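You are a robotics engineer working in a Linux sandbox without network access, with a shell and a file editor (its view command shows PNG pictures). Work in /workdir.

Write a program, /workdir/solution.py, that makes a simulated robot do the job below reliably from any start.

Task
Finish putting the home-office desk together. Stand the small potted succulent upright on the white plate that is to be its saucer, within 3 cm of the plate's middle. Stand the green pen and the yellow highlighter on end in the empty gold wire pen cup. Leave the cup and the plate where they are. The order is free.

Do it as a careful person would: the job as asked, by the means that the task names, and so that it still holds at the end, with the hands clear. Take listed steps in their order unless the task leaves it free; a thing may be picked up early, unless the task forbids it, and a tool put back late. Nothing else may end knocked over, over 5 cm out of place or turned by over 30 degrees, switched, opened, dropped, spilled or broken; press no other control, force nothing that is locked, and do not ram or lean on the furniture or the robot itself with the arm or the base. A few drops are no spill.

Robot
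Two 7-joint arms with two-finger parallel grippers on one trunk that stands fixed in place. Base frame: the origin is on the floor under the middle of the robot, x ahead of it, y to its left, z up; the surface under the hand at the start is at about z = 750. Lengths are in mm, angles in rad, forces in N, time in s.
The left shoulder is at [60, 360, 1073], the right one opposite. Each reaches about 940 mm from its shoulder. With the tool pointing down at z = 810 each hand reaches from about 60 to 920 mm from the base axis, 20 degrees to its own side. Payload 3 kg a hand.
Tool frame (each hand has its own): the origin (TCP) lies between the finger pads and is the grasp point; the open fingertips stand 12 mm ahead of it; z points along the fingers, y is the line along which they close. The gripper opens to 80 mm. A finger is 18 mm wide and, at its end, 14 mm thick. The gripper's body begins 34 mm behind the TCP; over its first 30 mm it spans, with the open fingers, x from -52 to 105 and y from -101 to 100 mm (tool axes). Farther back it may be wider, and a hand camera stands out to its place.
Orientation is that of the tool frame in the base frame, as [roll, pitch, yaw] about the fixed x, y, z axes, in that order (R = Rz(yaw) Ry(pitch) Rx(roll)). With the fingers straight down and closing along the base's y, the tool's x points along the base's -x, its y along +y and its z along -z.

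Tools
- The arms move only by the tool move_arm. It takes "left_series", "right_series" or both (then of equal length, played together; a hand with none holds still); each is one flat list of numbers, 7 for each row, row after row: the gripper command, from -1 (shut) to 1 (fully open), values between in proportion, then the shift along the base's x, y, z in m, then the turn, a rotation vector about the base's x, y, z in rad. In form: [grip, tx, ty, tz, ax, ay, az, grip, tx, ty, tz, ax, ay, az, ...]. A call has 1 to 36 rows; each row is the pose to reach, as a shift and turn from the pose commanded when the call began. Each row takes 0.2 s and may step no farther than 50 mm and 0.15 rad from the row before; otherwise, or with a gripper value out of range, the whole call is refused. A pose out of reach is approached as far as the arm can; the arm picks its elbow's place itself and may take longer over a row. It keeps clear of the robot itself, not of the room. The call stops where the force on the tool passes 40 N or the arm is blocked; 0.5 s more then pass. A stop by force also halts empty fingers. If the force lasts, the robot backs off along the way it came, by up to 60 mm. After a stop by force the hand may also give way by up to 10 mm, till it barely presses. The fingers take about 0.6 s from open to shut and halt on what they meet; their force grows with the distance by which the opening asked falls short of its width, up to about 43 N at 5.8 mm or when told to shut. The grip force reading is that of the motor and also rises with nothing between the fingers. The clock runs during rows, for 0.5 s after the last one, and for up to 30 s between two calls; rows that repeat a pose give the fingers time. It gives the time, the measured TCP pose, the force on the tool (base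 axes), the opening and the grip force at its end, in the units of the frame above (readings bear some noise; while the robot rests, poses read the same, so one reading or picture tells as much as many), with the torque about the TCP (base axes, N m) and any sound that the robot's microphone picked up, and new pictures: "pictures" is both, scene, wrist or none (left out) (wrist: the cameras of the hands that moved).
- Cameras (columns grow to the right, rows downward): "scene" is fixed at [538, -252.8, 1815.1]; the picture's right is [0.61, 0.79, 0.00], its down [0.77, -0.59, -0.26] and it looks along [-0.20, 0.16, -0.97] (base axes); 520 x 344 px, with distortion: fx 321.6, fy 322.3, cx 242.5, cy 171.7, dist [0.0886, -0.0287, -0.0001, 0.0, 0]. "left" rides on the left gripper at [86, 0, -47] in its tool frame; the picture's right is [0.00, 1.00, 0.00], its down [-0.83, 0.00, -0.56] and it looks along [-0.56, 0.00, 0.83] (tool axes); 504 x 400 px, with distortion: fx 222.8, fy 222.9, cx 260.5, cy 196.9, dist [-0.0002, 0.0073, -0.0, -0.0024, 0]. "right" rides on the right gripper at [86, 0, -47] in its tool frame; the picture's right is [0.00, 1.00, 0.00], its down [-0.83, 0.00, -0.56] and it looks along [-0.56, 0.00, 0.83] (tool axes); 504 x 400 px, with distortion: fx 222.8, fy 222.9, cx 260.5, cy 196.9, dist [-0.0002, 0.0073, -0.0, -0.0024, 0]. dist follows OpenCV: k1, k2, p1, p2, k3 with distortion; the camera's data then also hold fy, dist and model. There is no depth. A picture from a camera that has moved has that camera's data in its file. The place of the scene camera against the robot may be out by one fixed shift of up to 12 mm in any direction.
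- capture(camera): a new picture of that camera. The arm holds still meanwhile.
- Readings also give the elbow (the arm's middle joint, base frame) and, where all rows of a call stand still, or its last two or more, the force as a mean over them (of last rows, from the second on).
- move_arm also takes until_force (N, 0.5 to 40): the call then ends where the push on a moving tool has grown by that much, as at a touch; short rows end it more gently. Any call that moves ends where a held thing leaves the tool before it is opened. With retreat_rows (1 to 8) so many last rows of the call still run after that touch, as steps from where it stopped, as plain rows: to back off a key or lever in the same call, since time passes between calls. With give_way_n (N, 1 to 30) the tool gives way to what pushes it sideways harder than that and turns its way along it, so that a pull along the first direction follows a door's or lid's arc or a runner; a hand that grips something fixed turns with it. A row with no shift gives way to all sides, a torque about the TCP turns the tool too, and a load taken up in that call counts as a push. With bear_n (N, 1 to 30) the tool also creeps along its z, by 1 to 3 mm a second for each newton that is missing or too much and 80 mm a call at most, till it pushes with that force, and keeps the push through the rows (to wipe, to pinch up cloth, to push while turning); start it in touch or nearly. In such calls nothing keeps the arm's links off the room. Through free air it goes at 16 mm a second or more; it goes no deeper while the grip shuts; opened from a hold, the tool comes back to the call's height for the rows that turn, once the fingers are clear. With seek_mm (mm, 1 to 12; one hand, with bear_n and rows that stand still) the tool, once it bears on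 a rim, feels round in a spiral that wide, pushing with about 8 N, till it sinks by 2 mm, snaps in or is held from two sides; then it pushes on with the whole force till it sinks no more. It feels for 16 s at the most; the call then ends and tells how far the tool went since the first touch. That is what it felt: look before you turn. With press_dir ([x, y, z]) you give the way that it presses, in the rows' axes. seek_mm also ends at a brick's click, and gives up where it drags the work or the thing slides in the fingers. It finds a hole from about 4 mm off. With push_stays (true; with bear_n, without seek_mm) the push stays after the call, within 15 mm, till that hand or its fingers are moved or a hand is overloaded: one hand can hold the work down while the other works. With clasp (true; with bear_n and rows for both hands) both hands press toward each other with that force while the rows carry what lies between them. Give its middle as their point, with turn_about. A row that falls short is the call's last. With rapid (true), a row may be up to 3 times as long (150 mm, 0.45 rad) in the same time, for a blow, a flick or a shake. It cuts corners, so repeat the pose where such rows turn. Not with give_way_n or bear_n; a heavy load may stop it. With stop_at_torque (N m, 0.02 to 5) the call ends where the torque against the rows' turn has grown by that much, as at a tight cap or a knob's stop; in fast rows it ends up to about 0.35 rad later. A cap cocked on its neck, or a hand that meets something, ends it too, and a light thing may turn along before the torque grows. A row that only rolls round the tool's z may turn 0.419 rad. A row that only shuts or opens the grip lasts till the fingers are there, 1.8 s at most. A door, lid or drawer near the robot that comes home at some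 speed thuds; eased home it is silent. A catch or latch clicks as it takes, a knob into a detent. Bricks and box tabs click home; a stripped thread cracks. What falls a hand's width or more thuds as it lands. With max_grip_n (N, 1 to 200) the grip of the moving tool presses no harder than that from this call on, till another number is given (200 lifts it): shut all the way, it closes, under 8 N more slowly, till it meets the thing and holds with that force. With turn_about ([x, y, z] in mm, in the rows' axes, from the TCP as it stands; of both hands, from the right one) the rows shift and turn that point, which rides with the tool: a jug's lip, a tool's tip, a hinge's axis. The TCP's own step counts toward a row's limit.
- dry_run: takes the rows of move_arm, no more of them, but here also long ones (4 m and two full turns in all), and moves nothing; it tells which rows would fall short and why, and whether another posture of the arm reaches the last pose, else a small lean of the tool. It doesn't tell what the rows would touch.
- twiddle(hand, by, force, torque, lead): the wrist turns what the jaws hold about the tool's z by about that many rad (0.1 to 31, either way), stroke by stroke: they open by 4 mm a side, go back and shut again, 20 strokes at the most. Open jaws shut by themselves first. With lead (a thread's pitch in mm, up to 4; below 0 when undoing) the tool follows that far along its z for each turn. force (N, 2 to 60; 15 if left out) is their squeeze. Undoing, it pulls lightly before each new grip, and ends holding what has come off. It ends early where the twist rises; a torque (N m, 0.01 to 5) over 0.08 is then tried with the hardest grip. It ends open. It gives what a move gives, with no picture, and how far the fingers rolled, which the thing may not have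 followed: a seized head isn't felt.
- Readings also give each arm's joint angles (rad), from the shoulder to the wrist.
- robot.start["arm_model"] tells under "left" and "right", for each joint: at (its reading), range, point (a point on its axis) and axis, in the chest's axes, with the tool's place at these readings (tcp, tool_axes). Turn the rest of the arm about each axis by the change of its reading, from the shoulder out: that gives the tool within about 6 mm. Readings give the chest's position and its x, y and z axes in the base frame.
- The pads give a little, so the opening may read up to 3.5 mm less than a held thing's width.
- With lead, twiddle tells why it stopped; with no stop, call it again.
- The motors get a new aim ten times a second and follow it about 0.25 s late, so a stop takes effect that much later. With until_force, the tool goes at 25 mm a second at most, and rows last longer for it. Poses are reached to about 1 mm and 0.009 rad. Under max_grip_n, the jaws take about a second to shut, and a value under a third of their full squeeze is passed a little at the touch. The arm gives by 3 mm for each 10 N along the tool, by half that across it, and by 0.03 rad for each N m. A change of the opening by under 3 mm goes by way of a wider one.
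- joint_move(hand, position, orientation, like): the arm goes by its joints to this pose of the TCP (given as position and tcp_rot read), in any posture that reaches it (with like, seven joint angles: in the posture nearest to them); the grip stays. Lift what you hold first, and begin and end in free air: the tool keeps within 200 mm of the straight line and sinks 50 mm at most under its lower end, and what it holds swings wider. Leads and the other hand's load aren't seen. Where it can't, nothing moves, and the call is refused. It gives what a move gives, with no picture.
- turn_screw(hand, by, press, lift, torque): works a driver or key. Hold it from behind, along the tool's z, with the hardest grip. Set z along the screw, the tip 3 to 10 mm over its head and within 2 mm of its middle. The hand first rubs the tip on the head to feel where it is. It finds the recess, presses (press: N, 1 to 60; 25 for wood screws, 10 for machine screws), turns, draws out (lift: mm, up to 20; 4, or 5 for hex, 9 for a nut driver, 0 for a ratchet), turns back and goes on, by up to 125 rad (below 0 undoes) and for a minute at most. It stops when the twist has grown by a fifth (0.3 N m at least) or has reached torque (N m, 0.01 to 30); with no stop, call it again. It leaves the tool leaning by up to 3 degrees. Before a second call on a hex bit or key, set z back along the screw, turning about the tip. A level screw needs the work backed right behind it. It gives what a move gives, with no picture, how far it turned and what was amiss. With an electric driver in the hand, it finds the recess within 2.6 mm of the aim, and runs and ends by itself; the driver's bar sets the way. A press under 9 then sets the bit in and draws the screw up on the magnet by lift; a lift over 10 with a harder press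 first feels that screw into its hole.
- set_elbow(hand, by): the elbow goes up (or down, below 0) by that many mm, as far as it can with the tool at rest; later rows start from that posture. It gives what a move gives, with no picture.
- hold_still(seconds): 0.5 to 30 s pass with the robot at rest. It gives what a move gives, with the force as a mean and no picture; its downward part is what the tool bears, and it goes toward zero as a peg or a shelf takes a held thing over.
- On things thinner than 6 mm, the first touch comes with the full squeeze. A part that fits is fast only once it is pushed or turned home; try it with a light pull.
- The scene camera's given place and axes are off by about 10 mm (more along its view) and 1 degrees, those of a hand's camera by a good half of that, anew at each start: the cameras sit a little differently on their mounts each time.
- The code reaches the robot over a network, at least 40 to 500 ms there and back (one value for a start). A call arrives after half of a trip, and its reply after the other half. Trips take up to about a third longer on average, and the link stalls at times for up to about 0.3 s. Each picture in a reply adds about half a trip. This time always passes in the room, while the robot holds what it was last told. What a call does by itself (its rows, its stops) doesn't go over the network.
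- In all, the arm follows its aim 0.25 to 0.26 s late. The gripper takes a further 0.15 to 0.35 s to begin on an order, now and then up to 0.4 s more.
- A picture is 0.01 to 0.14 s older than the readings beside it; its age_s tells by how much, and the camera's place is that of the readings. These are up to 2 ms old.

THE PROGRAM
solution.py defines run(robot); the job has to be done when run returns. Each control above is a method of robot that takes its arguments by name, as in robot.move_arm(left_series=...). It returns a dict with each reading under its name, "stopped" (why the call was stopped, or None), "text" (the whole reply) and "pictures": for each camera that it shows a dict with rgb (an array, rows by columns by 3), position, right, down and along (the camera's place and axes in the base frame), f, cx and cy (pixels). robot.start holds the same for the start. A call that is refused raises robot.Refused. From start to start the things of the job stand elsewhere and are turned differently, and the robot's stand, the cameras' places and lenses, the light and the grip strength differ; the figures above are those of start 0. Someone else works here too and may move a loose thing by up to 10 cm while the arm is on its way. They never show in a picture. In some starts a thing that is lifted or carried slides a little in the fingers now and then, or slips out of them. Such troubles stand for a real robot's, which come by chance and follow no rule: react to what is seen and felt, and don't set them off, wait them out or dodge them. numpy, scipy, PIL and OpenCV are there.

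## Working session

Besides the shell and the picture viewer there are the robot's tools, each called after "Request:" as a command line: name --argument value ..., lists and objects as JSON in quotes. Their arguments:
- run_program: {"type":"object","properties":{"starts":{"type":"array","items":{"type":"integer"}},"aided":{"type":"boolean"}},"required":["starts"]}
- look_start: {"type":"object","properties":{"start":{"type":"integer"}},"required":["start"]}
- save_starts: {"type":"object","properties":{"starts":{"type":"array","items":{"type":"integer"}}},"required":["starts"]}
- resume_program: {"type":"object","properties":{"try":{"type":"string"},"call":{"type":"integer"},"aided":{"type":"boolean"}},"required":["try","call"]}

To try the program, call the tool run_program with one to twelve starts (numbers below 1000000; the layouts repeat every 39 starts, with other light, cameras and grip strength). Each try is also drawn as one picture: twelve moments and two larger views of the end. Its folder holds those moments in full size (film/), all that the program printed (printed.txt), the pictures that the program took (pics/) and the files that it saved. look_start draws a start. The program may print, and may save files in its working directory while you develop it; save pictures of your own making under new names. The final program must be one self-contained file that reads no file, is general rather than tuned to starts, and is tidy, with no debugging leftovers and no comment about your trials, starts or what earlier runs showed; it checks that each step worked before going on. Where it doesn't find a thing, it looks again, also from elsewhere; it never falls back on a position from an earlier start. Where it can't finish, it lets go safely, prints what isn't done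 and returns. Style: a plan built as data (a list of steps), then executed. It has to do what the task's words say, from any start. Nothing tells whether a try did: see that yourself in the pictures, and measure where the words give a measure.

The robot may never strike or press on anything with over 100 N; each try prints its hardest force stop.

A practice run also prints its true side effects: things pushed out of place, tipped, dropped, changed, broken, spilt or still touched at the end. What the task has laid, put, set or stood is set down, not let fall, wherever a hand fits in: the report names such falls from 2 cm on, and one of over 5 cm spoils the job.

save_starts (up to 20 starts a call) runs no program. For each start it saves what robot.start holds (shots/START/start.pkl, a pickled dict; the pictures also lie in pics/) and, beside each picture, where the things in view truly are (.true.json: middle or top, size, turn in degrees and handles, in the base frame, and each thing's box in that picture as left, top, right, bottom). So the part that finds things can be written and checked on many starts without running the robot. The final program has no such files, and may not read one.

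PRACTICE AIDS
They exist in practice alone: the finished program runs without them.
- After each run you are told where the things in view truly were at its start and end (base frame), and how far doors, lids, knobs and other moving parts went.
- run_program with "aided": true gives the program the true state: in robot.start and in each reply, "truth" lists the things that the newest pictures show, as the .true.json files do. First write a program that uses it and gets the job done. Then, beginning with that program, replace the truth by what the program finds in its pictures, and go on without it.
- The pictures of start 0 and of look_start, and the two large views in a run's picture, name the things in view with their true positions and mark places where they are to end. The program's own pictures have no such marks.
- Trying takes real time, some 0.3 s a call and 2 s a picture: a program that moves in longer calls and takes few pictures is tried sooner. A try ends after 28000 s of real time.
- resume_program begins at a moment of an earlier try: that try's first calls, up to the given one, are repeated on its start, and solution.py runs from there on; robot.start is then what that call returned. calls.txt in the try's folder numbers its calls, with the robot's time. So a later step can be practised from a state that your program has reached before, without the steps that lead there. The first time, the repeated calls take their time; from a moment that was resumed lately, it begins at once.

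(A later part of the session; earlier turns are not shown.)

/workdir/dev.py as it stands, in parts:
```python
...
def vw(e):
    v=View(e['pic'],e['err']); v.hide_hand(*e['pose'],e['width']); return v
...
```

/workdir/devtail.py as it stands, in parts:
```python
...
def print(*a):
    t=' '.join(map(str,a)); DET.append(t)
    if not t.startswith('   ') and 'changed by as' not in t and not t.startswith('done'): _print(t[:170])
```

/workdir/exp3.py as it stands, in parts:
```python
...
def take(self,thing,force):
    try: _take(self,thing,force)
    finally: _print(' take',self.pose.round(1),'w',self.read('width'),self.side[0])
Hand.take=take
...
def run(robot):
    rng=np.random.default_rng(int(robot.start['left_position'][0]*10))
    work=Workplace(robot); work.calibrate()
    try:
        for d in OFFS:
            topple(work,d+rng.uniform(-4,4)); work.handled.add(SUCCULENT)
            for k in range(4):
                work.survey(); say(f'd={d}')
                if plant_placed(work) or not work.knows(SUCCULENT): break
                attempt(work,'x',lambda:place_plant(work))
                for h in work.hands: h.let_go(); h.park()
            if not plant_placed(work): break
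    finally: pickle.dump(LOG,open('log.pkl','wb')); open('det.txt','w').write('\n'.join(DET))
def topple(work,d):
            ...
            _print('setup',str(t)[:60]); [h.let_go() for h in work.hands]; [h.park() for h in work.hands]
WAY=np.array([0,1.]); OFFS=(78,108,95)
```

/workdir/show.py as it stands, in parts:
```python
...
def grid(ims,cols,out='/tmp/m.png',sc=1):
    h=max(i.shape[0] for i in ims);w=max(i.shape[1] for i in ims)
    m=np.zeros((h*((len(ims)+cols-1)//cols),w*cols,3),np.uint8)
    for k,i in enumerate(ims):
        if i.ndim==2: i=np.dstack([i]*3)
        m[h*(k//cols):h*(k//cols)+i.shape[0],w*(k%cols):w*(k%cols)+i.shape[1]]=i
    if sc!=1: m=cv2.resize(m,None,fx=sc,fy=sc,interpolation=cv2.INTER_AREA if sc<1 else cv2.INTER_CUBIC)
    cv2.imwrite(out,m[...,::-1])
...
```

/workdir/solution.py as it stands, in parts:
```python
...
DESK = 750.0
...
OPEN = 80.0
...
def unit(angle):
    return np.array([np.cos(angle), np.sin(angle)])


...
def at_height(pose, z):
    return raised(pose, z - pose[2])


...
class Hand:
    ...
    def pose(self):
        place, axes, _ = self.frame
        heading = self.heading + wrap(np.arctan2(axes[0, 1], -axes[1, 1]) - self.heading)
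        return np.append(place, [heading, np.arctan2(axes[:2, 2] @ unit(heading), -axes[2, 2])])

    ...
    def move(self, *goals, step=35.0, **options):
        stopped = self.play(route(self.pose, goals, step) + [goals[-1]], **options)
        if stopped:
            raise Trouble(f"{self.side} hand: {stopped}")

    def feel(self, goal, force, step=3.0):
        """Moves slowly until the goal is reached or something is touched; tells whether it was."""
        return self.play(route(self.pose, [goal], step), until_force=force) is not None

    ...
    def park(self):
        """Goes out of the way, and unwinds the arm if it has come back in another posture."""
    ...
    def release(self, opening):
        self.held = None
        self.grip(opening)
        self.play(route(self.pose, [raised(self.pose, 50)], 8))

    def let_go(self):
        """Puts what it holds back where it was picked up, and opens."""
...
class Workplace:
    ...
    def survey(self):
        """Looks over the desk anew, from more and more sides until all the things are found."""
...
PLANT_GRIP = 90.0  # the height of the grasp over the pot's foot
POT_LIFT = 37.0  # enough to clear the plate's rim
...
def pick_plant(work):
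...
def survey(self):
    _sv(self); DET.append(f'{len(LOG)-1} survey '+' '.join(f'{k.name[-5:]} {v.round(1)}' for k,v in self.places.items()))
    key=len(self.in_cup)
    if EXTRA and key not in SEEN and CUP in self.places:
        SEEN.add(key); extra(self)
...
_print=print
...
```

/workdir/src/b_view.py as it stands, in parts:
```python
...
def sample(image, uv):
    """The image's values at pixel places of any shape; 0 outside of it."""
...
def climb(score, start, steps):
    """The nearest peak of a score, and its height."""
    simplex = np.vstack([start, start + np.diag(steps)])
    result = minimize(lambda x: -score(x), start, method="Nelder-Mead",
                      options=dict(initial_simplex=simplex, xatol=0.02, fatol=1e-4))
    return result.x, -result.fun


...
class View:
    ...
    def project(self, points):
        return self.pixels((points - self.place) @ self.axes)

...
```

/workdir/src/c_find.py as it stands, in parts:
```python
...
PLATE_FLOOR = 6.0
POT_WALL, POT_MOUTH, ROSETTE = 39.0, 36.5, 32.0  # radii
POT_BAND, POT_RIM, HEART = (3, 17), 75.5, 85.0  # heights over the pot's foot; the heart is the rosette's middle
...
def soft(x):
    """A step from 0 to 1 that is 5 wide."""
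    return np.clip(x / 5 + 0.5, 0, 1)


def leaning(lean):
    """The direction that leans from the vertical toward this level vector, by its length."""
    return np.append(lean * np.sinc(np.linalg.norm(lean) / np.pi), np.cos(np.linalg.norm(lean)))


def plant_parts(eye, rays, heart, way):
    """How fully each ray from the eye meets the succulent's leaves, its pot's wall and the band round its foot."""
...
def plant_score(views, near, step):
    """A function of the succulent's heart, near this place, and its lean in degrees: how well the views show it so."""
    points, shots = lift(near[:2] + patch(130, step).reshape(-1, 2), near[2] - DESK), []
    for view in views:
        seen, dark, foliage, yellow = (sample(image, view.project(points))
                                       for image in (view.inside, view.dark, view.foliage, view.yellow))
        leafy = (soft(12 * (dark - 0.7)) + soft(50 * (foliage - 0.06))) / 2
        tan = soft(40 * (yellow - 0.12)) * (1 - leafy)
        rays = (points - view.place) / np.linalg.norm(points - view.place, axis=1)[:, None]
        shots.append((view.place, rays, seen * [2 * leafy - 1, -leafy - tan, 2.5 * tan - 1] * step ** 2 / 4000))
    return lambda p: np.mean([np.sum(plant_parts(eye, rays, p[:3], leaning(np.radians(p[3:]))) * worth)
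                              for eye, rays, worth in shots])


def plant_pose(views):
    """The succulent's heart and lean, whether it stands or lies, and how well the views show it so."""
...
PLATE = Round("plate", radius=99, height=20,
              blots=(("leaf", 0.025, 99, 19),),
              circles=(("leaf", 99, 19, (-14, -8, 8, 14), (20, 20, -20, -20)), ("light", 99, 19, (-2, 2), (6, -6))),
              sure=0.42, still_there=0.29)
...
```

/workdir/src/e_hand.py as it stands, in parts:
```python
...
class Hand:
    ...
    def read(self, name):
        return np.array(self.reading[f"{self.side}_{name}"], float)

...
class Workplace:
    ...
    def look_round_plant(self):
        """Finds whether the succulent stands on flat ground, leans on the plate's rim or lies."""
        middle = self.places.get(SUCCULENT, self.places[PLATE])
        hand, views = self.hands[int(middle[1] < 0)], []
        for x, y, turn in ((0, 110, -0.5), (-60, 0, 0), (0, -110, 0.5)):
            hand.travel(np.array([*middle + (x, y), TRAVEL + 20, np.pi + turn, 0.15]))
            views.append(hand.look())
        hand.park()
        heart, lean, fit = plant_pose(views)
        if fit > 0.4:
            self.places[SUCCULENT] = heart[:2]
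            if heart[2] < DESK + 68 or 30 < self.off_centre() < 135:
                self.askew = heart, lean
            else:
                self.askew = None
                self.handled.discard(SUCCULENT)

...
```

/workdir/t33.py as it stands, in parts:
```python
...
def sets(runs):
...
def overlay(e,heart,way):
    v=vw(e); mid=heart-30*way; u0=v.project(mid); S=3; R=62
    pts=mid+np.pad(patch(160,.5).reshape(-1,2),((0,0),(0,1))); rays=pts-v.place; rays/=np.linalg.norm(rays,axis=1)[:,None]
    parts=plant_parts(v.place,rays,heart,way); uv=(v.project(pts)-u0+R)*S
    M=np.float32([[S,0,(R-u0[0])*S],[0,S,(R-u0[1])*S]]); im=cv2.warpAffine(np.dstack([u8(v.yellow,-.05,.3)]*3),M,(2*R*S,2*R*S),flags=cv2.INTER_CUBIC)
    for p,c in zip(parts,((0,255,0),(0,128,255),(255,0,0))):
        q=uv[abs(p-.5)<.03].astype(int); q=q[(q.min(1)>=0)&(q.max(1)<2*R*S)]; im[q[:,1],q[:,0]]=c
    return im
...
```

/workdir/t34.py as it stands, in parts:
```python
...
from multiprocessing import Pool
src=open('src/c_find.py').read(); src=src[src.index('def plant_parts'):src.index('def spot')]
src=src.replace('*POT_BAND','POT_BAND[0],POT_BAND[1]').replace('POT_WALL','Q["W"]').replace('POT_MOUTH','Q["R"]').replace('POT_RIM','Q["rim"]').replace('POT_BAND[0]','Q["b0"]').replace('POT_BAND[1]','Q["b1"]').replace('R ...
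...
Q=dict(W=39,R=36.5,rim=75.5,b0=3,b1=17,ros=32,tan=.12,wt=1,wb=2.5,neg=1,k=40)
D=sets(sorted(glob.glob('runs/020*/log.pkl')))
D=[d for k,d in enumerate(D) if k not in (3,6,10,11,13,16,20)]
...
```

```bash
cd /workdir && cat > t35.py <<'E'
from t34 import *
Q.update(tan=.09,ros=30)
ims=[]
for k in (1,4,5):
    n,i,es,h0,l0=D[k]; views=[vw(e) for e in es]
    sc=plant_score(views,h0,3); shots=sc.__closure__[0].cell_contents
    for l in ([0,0],[-3,0],[-10,0],[-20,0]):
        h,f=climb(lambda q:sc(np.r_[q,l]),h0,[3]*3)
        print(n,l,(h-h0).round(1),round(f,3),(100*np.mean([np.sum(plant_parts(eye,rays,h,leaning(np.radians(l)))*w,axis=1) for eye,rays,w in shots],axis=0)).round(1))
    t33.plant_parts=plant_parts
    ims+=[overlay(e,h0,leaning(l0)) for e in es]
grid(ims,3)
E
python t35.py
```

```text
020_start12 [0, 0] [-1.1 -1.4 -1. ] 0.621 [69.4 -4.7 -2.6]
020_start12 [-3, 0] [-1.8 -1.3 -0.8] 0.617 [69.1 -4.4 -3. ]
020_start12 [-10, 0] [-1.8 -1.  -0.3] 0.621 [68.7 -3.5 -3. ]
020_start12 [-20, 0] [-3.1 -1.4 -1.8] 0.625 [67.8 -2.4 -2.9]
020_start12 [0, 0] [-0.7 -1.1 -1.4] 0.641 [71.5 -4.5 -3. ]
020_start12 [-3, 0] [-0.7 -0.9 -1.1] 0.637 [71.4 -4.2 -3.4]
020_start12 [-10, 0] [-1.4 -0.8 -0.9] 0.64 [70.6 -3.3 -3.3]
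020_start12 [-20, 0] [-2.7 -1.  -1. ] 0.644 [70.  -2.5 -3.1]
020_start3 [0, 0] [1.3 0.  2.8] 0.678 [75.  -4.1 -3.1]
020_start3 [-3, 0] [0.4 0.1 3.3] 0.679 [74.8 -3.8 -3.1]
020_start3 [-10, 0] [-0.2  0.4  3.3] 0.681 [74.1 -3.  -3. ]
020_start3 [-20, 0] [-1.4  0.3  1.9] 0.68 [73.3 -2.4 -2.9]
```

View /tmp/m.png

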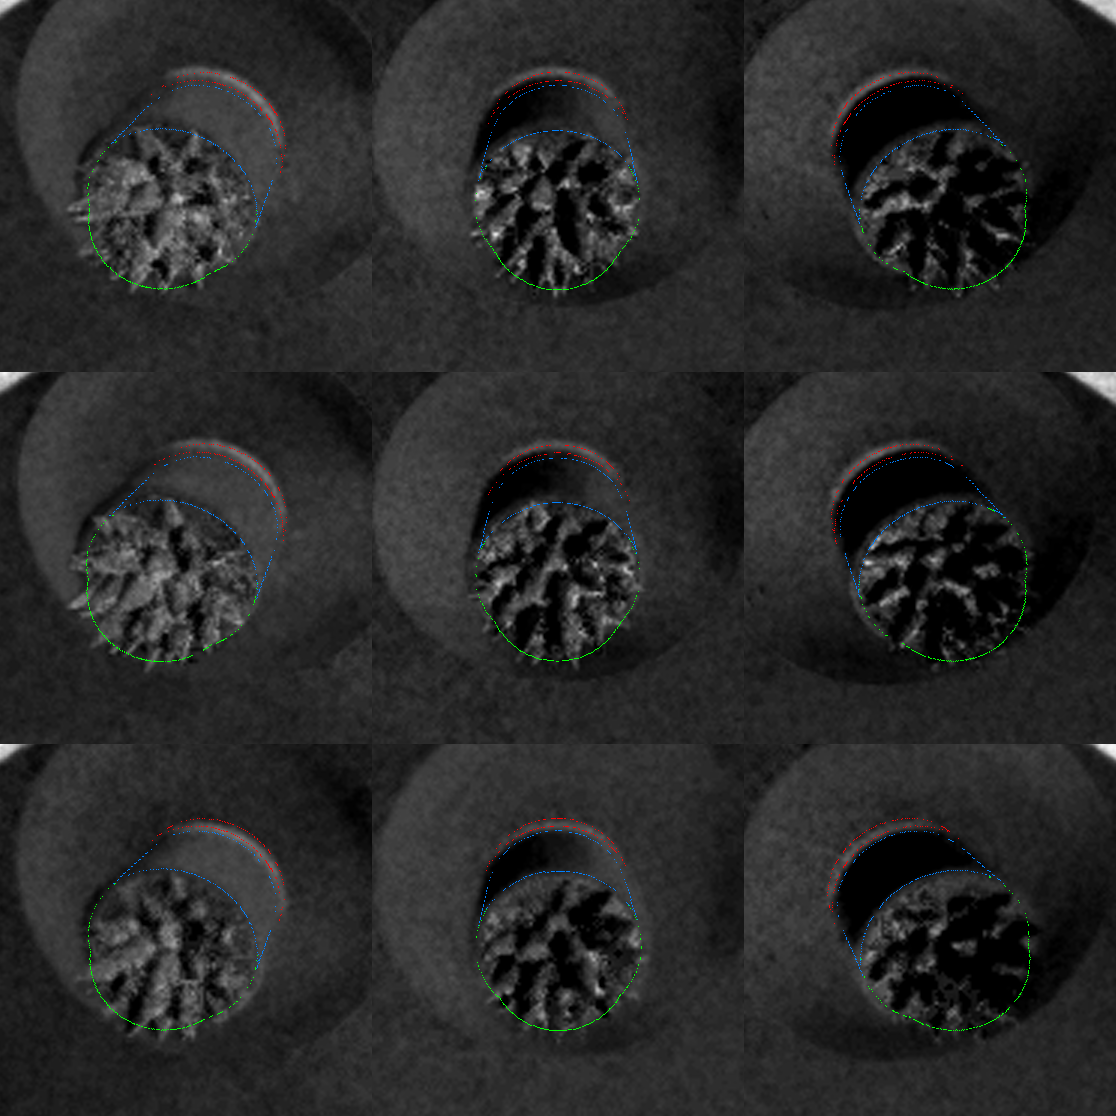

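```bash
cd /workdir && python - <<'E'
def sub(f,a,b):
    s=open(f).read(); assert s.count(a)==1,(f,a,s.count(a)); open(f,'w').write(s.replace(a,b))
sub('src/c_find.py','leafy = (soft(12 * (dark - 0.7)) + soft(50 * (foliage - 0.06))) / 2','leafy = soft(12 * (dark - 0.7)) * (0.7 + 0.3 * soft(50 * (foliage - 0.06)))')
sub('src/e_hand.py','((0, 110, -0.5), (-60, 0, 0), (0, -110, 0.5))','((10, 150, -1.0), (-60, 0, 0), (10, -150, 1.0))')
sub('src/e_hand.py','TRAVEL + 20, np.pi + turn, 0.15','TRAVEL, np.pi + turn, 0.1')
E
OMP_NUM_THREADS=1 timeout 570 python t34.py "[dict(tan=.1,ros=31),dict(tan=.085),dict(wt=.5),dict(wb=3),dict(ros=30,b0=5)]"
```

```text
[22, 0, 90, 24, 0, 0, 90, 0, 0, 0, 0, 0, 0, 22]
{'tan': 0.1, 'ros': 31} pos 2.2 3.4 along -1.1 ang [2 2 3 2 1 7 1 3 8 1 0 0 0 1] fit 0.66
{'tan': 0.085} pos 2.3 4.0 along -1.1 ang [2 1 4 2 3 1 2 1 8 1 0 0 0 1] fit 0.66
{'wt': 0.5} pos 2.3 3.8 along -1.1 ang [2 0 4 2 3 1 2 1 8 1 0 0 0 1] fit 0.67
{'wb': 3} pos 2.2 4.1 along -1.1 ang [2 2 4 2 1 2 3 1 1 1 0 0 0 2] fit 0.67
{'ros': 30, 'b0': 5} pos 2.3 4.4 along -0.5 ang [1 3 5 2 3 1 3 1 1 1 1 1 0 1] fit 0.68
```

```bash
cd /workdir && sed -i 's/ROSETTE = 39.0, 36.5, 32.0/ROSETTE = 39.0, 36.5, 31.0/; s/(yellow - 0.12)/(yellow - 0.09)/; s/2.5 \* tan - 1/3 * tan - 1/' src/c_find.py && python - <<'E'
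s=open('exp3.py').read()
s=s.replace("topple(work,d+rng.uniform(-4,4));","(topple if d>0 else tip)(work,d+rng.uniform(-4,4) if d>0 else (-d,rng));")
s=s.replace("WAY=np.array([0,1.]); OFFS=(78,108,95)",'''WAY=np.array([0,1.]); OFFS=(99,-1,-2,-1)
def tip(work,a):
    mode,rng=a
    try:
        work.survey()
        hand=pick_plant(work); start=at_height(hand.pose,DESK+PLANT_GRIP+POT_LIFT+8); hand.move(start,step=10)
        h=np.pi+rng.uniform(-1.5,1.5); t=rng.choice([-.75,.75]); fall=-np.sign(t)*unit(h)
        xy=work.places[PLATE]+(15*fall if mode==1 else 150*unit(rng.uniform(1.3,1.9)))
        if mode==2 and fall[1]<-.3: t=-t
        p=np.r_[xy,start[2],h,start[4]]; hand.move(p,step=16); p[4]+=t; hand.move(p,step=16)
        hand.feel(at_height(p,830),2,step=3); hand.release(OPEN); hand.park()
    except Trouble as t:
        _print('setup',str(t)[:60]); [h.let_go() for h in work.hands]; [h.park() for h in work.hands]''')
s=s.replace("_print(' take',self.pose.round(1),'w',self.read('width'),self.side[0])","force>30 and _print(' take',self.pose.round(1),'w',self.read('width'),self.side[0])")
open('exp3.py','w').write(s)
E
python build.py dev && cat exp3.py >> solution.py; awk 'length>120' src/*.py
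```

```text
(no output)
```

Request:
run_program --starts '[1,16,21,24]' --aided true

```text
start 1: the program ran to its end; ended at 824 s after 259 calls; force stops 0; side effects: succulent tipped; picture: runs/021_start1/film.png
truly, at the start (base frame, mm): potted succulent middle [505.0, -43.0, 810.0], turned 78.0 degrees; side plate middle [412.0, -367.0, 760.0], turned -66.0 degrees; pen middle [441.0, 30.0, 755.0], turned -4.0 degrees; pen cup top [550.0, 110.0, 753.0], turned -90.0 degrees; highlighter middle [558.0, 278.0, 758.0], turned 52.0 degrees; mug middle [670.0, -220.0, 797.0], turned -120.0 degrees; pen cup middle [550.0, 110.0, 801.0], turned -90.0 degrees; number pad clear key middle [674.0, 241.0, 761.0], slid to -0.0 (shut 0.0, open 2.0); right arrow key middle [674.0, 306.0, 761.0], slid to -0.0 (shut 0.0, open 2.0); stapler arm middle [716.0, -411.0, 791.0], turned to -0.0 degrees (shut 0.0, open 9.0); down arrow key middle [674.0, 326.0, 761.0], slid to -0.0 (shut 0.0, open 2.0); up arrow key middle [674.0, 345.0, 761.0], slid to -0.0 (shut 0.0, open 2.0); number pad zero key middle [695.0, 260.0, 761.0], slid to -0.0 (shut 0.0, open 2.0); number pad dot key middle [695.0, 231.0, 761.0], slid to -0.0 (shut 0.0, open 2.0); right shift key middle [695.0, 309.0, 761.0], slid to -0.0 (shut 0.0, open 2.0); left arrow key middle [674.0, 365.0, 761.0], slid to -0.0 (shut 0.0, open 2.0)
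truly, at the end (base frame, mm): potted succulent middle [456.0, -361.0, 796.0], turned 37.0 degrees; side plate middle [411.0, -366.0, 760.0], turned -68.0 degrees; pen middle [441.0, 30.0, 755.0], turned -4.0 degrees; pen cup top [550.0, 110.0, 753.0], turned -90.0 degrees; highlighter middle [558.0, 278.0, 758.0], turned 52.0 degrees; rubber stamp middle [600.0, -750.0, 789.0], turned -55.0 degrees; notebook middle [670.0, -610.0, 756.0], turned -99.0 degrees; ctrl key middle [674.0, 548.0, 761.0], slid to -0.0 (shut 0.0, open 2.0); alt key middle [674.0, 523.0, 761.0], slid to -0.0 (shut 0.0, open 2.0); right desk drawer middle [450.0, -605.0, 654.0], slid to 0.0 (shut 0.0, open 320.0); shift key middle [695.0, 538.0, 761.0], slid to -0.0 (shut 0.0, open 2.0); space key middle [674.0, 457.0, 761.0], slid to -0.0 (shut 0.0, open 2.0); z key middle [695.0, 506.0, 761.0], slid to -0.0 (shut 0.0, open 2.0); x key middle [695.0, 487.0, 761.0], slid to -0.0 (shut 0.0, open 2.0)
truly, parts that move: number pad clear key slides from 0 (shut) to 2 (open) mm: -0 at the start, -0 to -0 on the way, -0 at the end; right arrow key slides from 0 (shut) to 2 (open) mm: -0 at the start, -0 to -0 on the way, -0 at the end; stapler arm turns from 0 (shut) to 9 (open) degrees: -0 at the start, -0 to -0 on the way, -0 at the end; down arrow key slides from 0 (shut) to 2 (open) mm: -0 at the start, -0 to -0 on the way, -0 at the end; up arrow key slides from 0 (shut) to 2 (open) mm: -0 at the start, -0 to -0 on the way, -0 at the end; number pad zero key slides from 0 (shut) to 2 (open) mm: -0 at the start, -0 to -0 on the way, -0 at the end; number pad dot key slides from 0 (shut) to 2 (open) mm: -0 at the start, -0 to -0 on the way, -0 at the end; right shift key slides from 0 (shut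) to 2 (open) mm: -0 at the start, -0 to -0 on the way, -0 at the end
 fit err [ 0.7 -3.7  3.3] lean 96.0 1.62
d=99 off 178.0 z 790.0 tilt 90
 take [ 497.5 -175.2  790.3    4.3    1.1] w 68.6 r
 held [ 414.4 -370.5  876.9    5.3   -0.6] w 68.6 off 1.0 z 845.0 tilt 6
 fit err [ 0.3 -2.5  0.9] lean 2.0 0.72
d=99 off 5.0 z 816.0 tilt 0
254 r n=9 [ 405.2 -355.2  885.     2.    -0.5] err [-0.4  0.5  0. ] w 69.4 F [ 0.3  0.4 -2.8] q [-0.51 -0.27  0.64  2.92 -0.84  0.43  2.07] dq None 
 fit err [-0.7 -1.9  1.3] lean 93.0 1.05
d=-1 off 25.0 z 796.0 tilt 90
 take [ 386.9 -314.8  796.5    5.2    1. ] w 68.7 r
 held [ 412.8 -368.9  876.1    5.1   -0.6] w 68.7 off 1.0 z 844.0 tilt 3
 fit err [ 0.2 -2.4  1.5] lean 2.0 0.75
d=-1 off 0.0 z 816.0 tilt 0
 fit err [ 1.  -2.7  1. ] lean 97.0 0.97
d=-2 off 175.0 z 790.0 tilt 90
 take [ 381.4 -162.4  786.4    4.9    0.9] w 69.1 r
 held [ 414.3 -369.6  877.1    4.9   -0.7] w 69.1 off 3.0 z 845.0 tilt 7
 fit err [ 0.4 -2.5  1.1] lean 2.0 0.72
d=-2 off 4.0 z 816.0 tilt 0
 fit err [-0.2 -2.5  0.1] lean 95.0 1.40
d=-1 off 45.0 z 796.0 tilt 90
x: no clear way to take the fallen succulent
 fit err [-0.3 -2.2  0.3] lean 95.0 1.39
d=-1 off 45.0 z 796.0 tilt 90
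x: no clear way to take the fallen succulent
 fit err [-0.3 -2.4  0.2] lean 95.0 1.40
d=-1 off 45.0 z 796.0 tilt 90
x: no clear way to take the fallen succulent
 fit err [ 0.  -2.2  0.1] lean 95.0 1.38
d=-1 off 45.0 z 796.0 tilt 90
x: no clear way to take the fallen succulent

start 16: the program ran to its end; ended at 432 s after 126 calls; force stops 0; side effects: none; picture: runs/021_start16/film.png
truly, at the start (base frame, mm): potted succulent middle [645.0, -13.0, 810.0], turned -65.0 degrees; side plate middle [498.0, -388.0, 760.0], turned -57.0 degrees; pen middle [460.0, 48.0, 755.0], turned -113.0 degrees; pen cup top [650.0, 160.0, 753.0], turned -90.0 degrees; highlighter middle [484.0, 347.0, 758.0], turned -46.0 degrees; pen cup middle [650.0, 160.0, 801.0], turned -90.0 degrees; mug middle [770.0, -170.0, 797.0], turned -120.0 degrees; stapler arm middle [816.0, -361.0, 791.0], turned to -0.0 degrees (shut 0.0, open 9.0); number pad clear key middle [774.0, 291.0, 761.0], slid to -0.0 (shut 0.0, open 2.0); number pad plus key middle [795.0, 262.0, 761.0], slid to -0.0 (shut 0.0, open 2.0); number pad dot key middle [795.0, 281.0, 761.0], slid to -0.0 (shut 0.0, open 2.0); right arrow key middle [774.0, 356.0, 761.0], slid to -0.0 (shut 0.0, open 2.0); number pad zero key middle [795.0, 310.0, 761.0], slid to -0.0 (shut 0.0, open 2.0); mouse middle [810.0, 140.0, 766.0], turned -90.0 degrees; stapler middle [815.0, -360.0, 766.0], turned -62.0 degrees; number pad dash key middle [815.0, 262.0, 761.0], slid to -0.0 (shut 0.0, open 2.0)
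truly, at the end (base frame, mm): potted succulent middle [645.0, -13.0, 810.0], turned -65.0 degrees; side plate middle [498.0, -388.0, 760.0], turned -57.0 degrees; pen middle [460.0, 48.0, 755.0], turned -113.0 degrees; pen cup top [650.0, 160.0, 753.0], turned -90.0 degrees; highlighter middle [484.0, 347.0, 758.0], turned -46.0 degrees; rubber stamp middle [700.0, -700.0, 789.0], turned -55.0 degrees
truly, parts that move: stapler arm turns from 0 (shut) to 9 (open) degrees: -0 at the start, -0 to -0 on the way, -0 at the end; number pad clear key slides from 0 (shut) to 2 (open) mm: -0 at the start, -0 to -0 on the way, -0 at the end; number pad plus key slides from 0 (shut) to 2 (open) mm: -0 at the start, -0 to -0 on the way, -0 at the end; number pad dot key slides from 0 (shut) to 2 (open) mm: -0 at the start, -0 to -0 on the way, -0 at the end; right arrow key slides from 0 (shut) to 2 (open) mm: -0 at the start, -0 to -0 on the way, -0 at the end; number pad zero key slides from 0 (shut) to 2 (open) mm: -0 at the start, -0 to -0 on the way, -0 at the end; number pad dash key slides from 0 (shut) to 2 (open) mm: -0 at the start, -0 to -0 on the way, -0 at the end; middle desk drawer slides from 0 (shut) to 320 (open) mm: 0 at the start, 0 to 0 on the way, 0 at the end
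 fit err [-301.1 -230.5   -1. ] lean 149.0 3.16
setup the succulent is not where it was
 fit err [-317.4 -202.3    3.8] lean 137.0 3.30
setup the succulent is not where it was
 fit err [-320.1 -185.3  -15. ] lean 133.0 3.26
setup the succulent is not where it was
 fit err [-317.2 -205.1    1.4] lean 136.0 3.31
setup the succulent is not where it was
 fit err [-317.3 -203.4    5.1] lean 134.0 3.11
d=99 off 403.0 z 810.0 tilt 0
x: no clear way to take the fallen succulent
 fit err [-306.7 -182.8  -10.5] lean 135.0 3.25
d=99 off 403.0 z 810.0 tilt 0
x: no clear way to take the fallen succulent
 fit err [-319.7 -208.     7.4] lean 133.0 3.27
d=99 off 403.0 z 810.0 tilt 0
x: no clear way to take the fallen succulent
 fit err [-297.4 -238.5   -2.8] lean 150.0 3.10
d=99 off 403.0 z 810.0 tilt 0
x: no clear way to take the fallen succulent

start 21: the program ran to its end; ended at 402 s after 107 calls; force stops 0; side effects: succulent tipped; picture: runs/021_start21/film.png
truly, at the start (base frame, mm): potted succulent middle [513.0, -150.0, 810.0], turned -165.0 degrees; side plate middle [474.0, -362.0, 760.0], turned -93.0 degrees; pen middle [458.0, 32.0, 755.0], turned -27.0 degrees; pen cup top [600.0, 160.0, 753.0], turned -90.0 degrees; highlighter middle [568.0, 266.0, 758.0], turned -138.0 degrees; pen cup middle [600.0, 160.0, 801.0], turned -90.0 degrees; mug middle [720.0, -170.0, 797.0], turned -120.0 degrees; stapler arm middle [766.0, -361.0, 791.0], turned to -0.0 degrees (shut 0.0, open 9.0); number pad clear key middle [724.0, 291.0, 761.0], slid to -0.0 (shut 0.0, open 2.0); number pad plus key middle [745.0, 262.0, 761.0], slid to -0.0 (shut 0.0, open 2.0); number pad dot key middle [745.0, 281.0, 761.0], slid to -0.0 (shut 0.0, open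 2.0); mouse middle [760.0, 140.0, 766.0], turned -90.0 degrees; number pad zero key middle [745.0, 310.0, 761.0], slid to -0.0 (shut 0.0, open 2.0); right arrow key middle [724.0, 356.0, 761.0], slid to -0.0 (shut 0.0, open 2.0); number pad dash key middle [765.0, 262.0, 761.0], slid to -0.0 (shut 0.0, open 2.0); number pad three key middle [765.0, 281.0, 761.0], slid to -0.0 (shut 0.0, open 2.0)
truly, at the end (base frame, mm): potted succulent middle [568.0, -192.0, 790.0], turned 145.0 degrees; side plate middle [473.0, -362.0, 760.0], turned -95.0 degrees; pen middle [458.0, 32.0, 755.0], turned -27.0 degrees; pen cup top [600.0, 160.0, 753.0], turned -90.0 degrees; highlighter middle [568.0, 266.0, 758.0], turned -138.0 degrees; rubber stamp middle [650.0, -700.0, 789.0], turned -55.0 degrees; right desk drawer middle [500.0, -555.0, 654.0], slid to 0.0 (shut 0.0, open 320.0)
truly, parts that move: stapler arm turns from 0 (shut) to 9 (open) degrees: -0 at the start, -0 to -0 on the way, -0 at the end; number pad clear key slides from 0 (shut) to 2 (open) mm: -0 at the start, -0 to -0 on the way, -0 at the end; number pad plus key slides from 0 (shut) to 2 (open) mm: -0 at the start, -0 to -0 on the way, -0 at the end; number pad dot key slides from 0 (shut) to 2 (open) mm: -0 at the start, -0 to -0 on the way, -0 at the end; number pad zero key slides from 0 (shut) to 2 (open) mm: -0 at the start, -0 to -0 on the way, -0 at the end; right arrow key slides from 0 (shut) to 2 (open) mm: -0 at the start, -0 to -0 on the way, -0 at the end; number pad dash key slides from 0 (shut) to 2 (open) mm: -0 at the start, -0 to -0 on the way, -0 at the end; number pad three key slides from 0 (shut) to 2 (open) mm: -0 at the start, -0 to -0 on the way, -0 at the end
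setup the succulent has been moved
 fit err [-139.6  343.2  138.7] lean 51.0 1.12
d=99 off 195.0 z 790.0 tilt 90
x: the succulent is not where it was
 fit err [-120.4  328.7  121.3] lean 105.0 1.22
d=99 off 195.0 z 790.0 tilt 90
x: the succulent is not where it was
 fit err [-121.3  151.9  219.2] lean 47.0 1.45
d=99 off 195.0 z 790.0 tilt 90
x: the succulent is not where it was
 fit err [-131.4  266.1  172.6] lean 54.0 1.25
d=99 off 195.0 z 790.0 tilt 90
x: the succulent is not where it was

start 24: the program ran to its end; ended at 797 s after 245 calls; force stops 0; side effects: none; picture: runs/021_start24/film.png
truly, at the start (base frame, mm): potted succulent middle [359.0, -114.0, 810.0], turned -45.0 degrees; side plate middle [441.0, -322.0, 760.0], turned -18.0 degrees; pen middle [420.0, 36.0, 755.0], turned -63.0 degrees; pen cup top [550.0, 160.0, 753.0], turned -90.0 degrees; highlighter middle [563.0, 295.0, 758.0], turned -96.0 degrees; mug middle [670.0, -170.0, 797.0], turned -120.0 degrees; stapler arm middle [716.0, -361.0, 791.0], turned to -0.0 degrees (shut 0.0, open 9.0); pen cup middle [550.0, 160.0, 801.0], turned -90.0 degrees; stapler middle [715.0, -360.0, 766.0], turned -62.0 degrees; number pad clear key middle [674.0, 291.0, 761.0], slid to -0.0 (shut 0.0, open 2.0); number pad plus key middle [695.0, 262.0, 761.0], slid to -0.0 (shut 0.0, open 2.0); number pad dot key middle [695.0, 281.0, 761.0], slid to -0.0 (shut 0.0, open 2.0); whiteboard eraser middle [660.0, 25.0, 764.0], turned -66.0 degrees; number pad zero key middle [695.0, 310.0, 761.0], slid to -0.0 (shut 0.0, open 2.0); right arrow key middle [674.0, 356.0, 761.0], slid to -0.0 (shut 0.0, open 2.0); down arrow key middle [674.0, 376.0, 761.0], slid to -0.0 (shut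 0.0, open 2.0)
truly, at the end (base frame, mm): potted succulent middle [441.0, -321.0, 816.0], turned 90.0 degrees; side plate middle [442.0, -322.0, 760.0], turned -17.0 degrees; pen middle [420.0, 36.0, 755.0], turned -63.0 degrees; pen cup top [550.0, 160.0, 753.0], turned -90.0 degrees; highlighter middle [563.0, 295.0, 758.0], turned -96.0 degrees; rubber stamp middle [600.0, -700.0, 789.0], turned -55.0 degrees; ctrl key middle [674.0, 598.0, 761.0], slid to -0.0 (shut 0.0, open 2.0); alt key middle [674.0, 573.0, 761.0], slid to -0.0 (shut 0.0, open 2.0); notebook middle [670.0, -560.0, 756.0], turned -99.0 degrees; space key middle [674.0, 507.0, 761.0], slid to -0.0 (shut 0.0, open 2.0); ink pad middle [625.0, -800.0, 758.0], turned -90.0 degrees; shift key middle [695.0, 588.0, 761.0], slid to -0.0 (shut 0.0, open 2.0); z key middle [695.0, 556.0, 761.0], slid to -0.0 (shut 0.0, open 2.0); x key middle [695.0, 537.0, 761.0], slid to -0.0 (shut 0.0, open 2.0); c key middle [695.0, 517.0, 761.0], slid to -0.0 (shut 0.0, open 2.0); v key middle [695.0, 498.0, 761.0], slid to -0.0 (shut 0.0, open 2.0)
truly, parts that move: stapler arm turns from 0 (shut) to 9 (open) degrees: -0 at the start, -0 to -0 on the way, -0 at the end; number pad clear key slides from 0 (shut) to 2 (open) mm: -0 at the start, -0 to -0 on the way, -0 at the end; number pad plus key slides from 0 (shut) to 2 (open) mm: -0 at the start, -0 to -0 on the way, -0 at the end; number pad dot key slides from 0 (shut) to 2 (open) mm: -0 at the start, -0 to -0 on the way, -0 at the end; number pad zero key slides from 0 (shut) to 2 (open) mm: -0 at the start, -0 to -0 on the way, -0 at the end; right arrow key slides from 0 (shut) to 2 (open) mm: -0 at the start, -0 to -0 on the way, -0 at the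 end; down arrow key slides from 0 (shut) to 2 (open) mm: -0 at the start, -0 to -0 on the way, -0 at the end; number pad dash key slides from 0 (shut) to 2 (open) mm: -0 at the start, -0 to -0 on the way, -0 at the end
 fit err [-1.8  0.3 -3.4] lean 93.0 0.99
d=99 off 183.0 z 790.0 tilt 90
 take [ 354.8 -126.6  784.9    5.1    1. ] w 68.8 r
 held [ 437.  -321.8  876.5    5.1   -0.6] w 68.8 off 4.0 z 844.0 tilt 4
 fit err [ 0.2  0.6 -3.4] lean 1.0 0.82
d=99 off 4.0 z 816.0 tilt 0
272 r n=9 [ 431.7 -308.2  885.     2.    -0.5] err [-0.6  0.8  1.3] w 69.2 F [-0.5 -0.4 -2.5] q [-0.68 -0.22  0.95  2.82 -0.74  0.46  2.04] dq None 
 fit err [-1.   0.8 -2.7] lean 93.0 1.12
d=-1 off 26.0 z 796.0 tilt 90
 take [ 421.7 -270.5  790.6    5.3    1. ] w 68.7 r
 held [ 440.4 -323.   877.4    5.3   -0.6] w 68.7 off 4.0 z 846.0 tilt 3
 fit err [-0.5  0.8 -3.1] lean 1.0 0.81
d=-1 off 3.0 z 816.0 tilt 0
469 r n=6 [ 442.8 -324.2  885.     3.1    0.3] err [-0.3 -0.4  1.1] w 43.5 F [-0.9  0.4 -0.2] q [ 0.03 -0.02  0.05  2.6   0.04  0.81  0.05] dq 0.01 stopped in row 6 (righ
setup right hand: stopped in row 6 (right hand): the held thing le
 fit err [-0.5  0.3 -3. ] lean 1.0 0.82
d=-2 off 22.0 z 816.0 tilt 0
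 held [ 438.6 -322.8  876.3    3.1    0.3] w 69.0 off 3.0 z 844.0 tilt 0
 fit err [ 0.1  0.7 -3.5] lean 1.0 0.81
d=-2 off 1.0 z 816.0 tilt 0
 fit err [-1.1  0.3 -1.4] lean 92.0 1.32
d=-1 off 36.0 z 795.0 tilt 90
 take [ 401.3 -364.1  792.8    1.4    1. ] w 69.2 r
736 r n=32 [ 401.4 -364.   877.     2.4   -0.6] err [ 0.1 -0.5 -0.2] w 69.2 F [ 0.3 -0.4 -2.4] q [ 2.09  0.89 -1.31  2.92  1.58  0.25  0.08] dq 3.23 
 held [ 441.  -321.5  877.3    2.4   -0.6] w 69.2 off 3.0 z 846.0 tilt 2
 fit err [ 0.1  0.7 -3.2] lean 1.0 0.82
d=-1 off 1.0 z 816.0 tilt 0
```

```bash
cd /workdir && python - <<'E'
from t33 import *
ims=[]
for s in (16,21):
    D=sets([f'runs/021_start{s}/log.pkl']); n,i,es,h0,l0=D[0]; views=[vw(e) for e in es]
    h,l,f=plant_pose(views); print(h,np.degrees(l),f,h0)
    sc=plant_score(views,h,3); shots=sc.__closure__[0].cell_contents
    print(np.array([np.sum(plant_parts(eye,rays,h,leaning(l))*w,axis=1) for eye,rays,w in shots]).round(2).tolist())
    for e,v in zip(es,views):
        im=np.uint8(e['pic']['rgb']).copy(); a,b=v.project(np.array([h,h-85*leaning(l)])).astype(int); cv2.line(im,tuple(map(int,a)),tuple(map(int,b)),(255,0,0),2); cv2.circle(im,tuple(map(int,a)),5,(0,255,0),2); ims.append(im)
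    v=views[1]; print('floor',[np.median(getattr(v,k)[2:25,20:120]).round(2) for k in ('dark','yellow','foliage')])
grid(ims,3)
for n,i,es,h0,l0 in sets(sorted(glob.glob('runs/02[01]*/log.pkl'))):
    if l0@l0>1 and i<40:
        v=vw(es[1]); w=leaning(l0); uv=v.project(h0-75*w+[0,0,38]); uv2=v.project(h0+np.array([[12*w[0]+a,12*w[1]+b,15] for a in range(-9,10,3) for b in range(-9,10,3)]))
        print(n,'band',[float(sample(getattr(v,k),uv).round(2)) for k in ('dark','yellow','foliage')],'leaf',[float(sample(getattr(v,k),uv2).mean().round(2)) for k in ('dark','yellow','foliage')],'floor',[float(np.median(getattr(v,k)[2:25,20:120]).round(2)) for k in ('dark','yellow','foliage')])
E
```

```text
[ 337.3 -232.3  787.7] [-76.1 127.6] 3.1628085395456833 [645. -13. 835.]
[[-0.01, -0.81, 1.94], [-0.0, -0.02, 2.56], [-0.02, -0.58, 5.62]]
floor [np.float32(0.82), np.float32(0.19), np.float32(-0.22)]
[420.5 168.9 944.5] [-20.5  46.3] 1.1220373989515382 [ 582.3 -171.5  790. ]
[[0.0, 0.0, -0.01], [0.0, 0.0, 0.0], [0.0, -0.12, 0.08]]
floor [np.float32(0.07), np.float32(-0.01), np.float32(-0.0)]
020_start12 band [0.05999999865889549, 0.20999999344348907, -0.15000000596046448] leaf [1.2200000286102295, 0.05000000074505806, 0.07000000029802322] floor [0.8399999737739563, 0.20999999344348907, -0.25999999046325684]
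020_start3 band [0.019999999552965164, 0.20000000298023224, -0.12999999523162842] leaf [1.3200000524520874, 0.029999999329447746, 0.14000000059604645] floor [0.8100000023841858, 0.15000000596046448, -0.20000000298023224]
021_start1 band [0.07999999821186066, 0.2199999988079071, -0.12999999523162842] leaf [0.28999999165534973, 0.05000000074505806, 0.029999999329447746] floor [0.6299999952316284, 0.1899999976158142, -0.18000000715255737]
021_start1 band [0.7200000286102295, 0.029999999329447746, 0.05999999865889549] leaf [0.05000000074505806, 0.019999999552965164, 0.019999999552965164] floor [0.6200000047683716, 0.18000000715255737, -0.18000000715255737]
021_start21 band [0.05999999865889549, 0.20999999344348907, -0.14000000059604645] leaf [1.25, 0.07999999821186066, 0.10000000149011612] floor [0.07000000029802322, -0.009999999776482582, -0.0]
021_start21 band [0.05000000074505806, 0.20000000298023224, -0.14000000059604645] leaf [1.25, 0.07000000029802322, 0.10000000149011612] floor [0.09000000357627869, -0.009999999776482582, 0.0]
021_start21 band [0.05000000074505806, 0.20999999344348907, -0.14000000059604645] leaf [1.25, 0.07999999821186066, 0.10000000149011612] floor [0.03999999910593033, -0.009999999776482582, -0.009999999776482582]
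021_start21 band [0.05999999865889549, 0.20000000298023224, -0.14000000059604645] leaf [1.2599999904632568, 0.07999999821186066, 0.07999999821186066] floor [0.10999999940395355, -0.009999999776482582, -0.009999999776482582]
021_start24 band [0.07000000029802322, 0.1899999976158142, -0.11999999731779099] leaf [1.350000023841858, -0.0, 0.1599999964237213] floor [1.2400000095367432, -0.019999999552965164, 0.009999999776482582]
021_start24 band [0.7400000095367432, -0.019999999552965164, 0.05000000074505806] leaf [0.05999999865889549, 0.019999999552965164, 0.009999999776482582] floor [0.6700000166893005, 0.1899999976158142, -0.1899999976158142]
```

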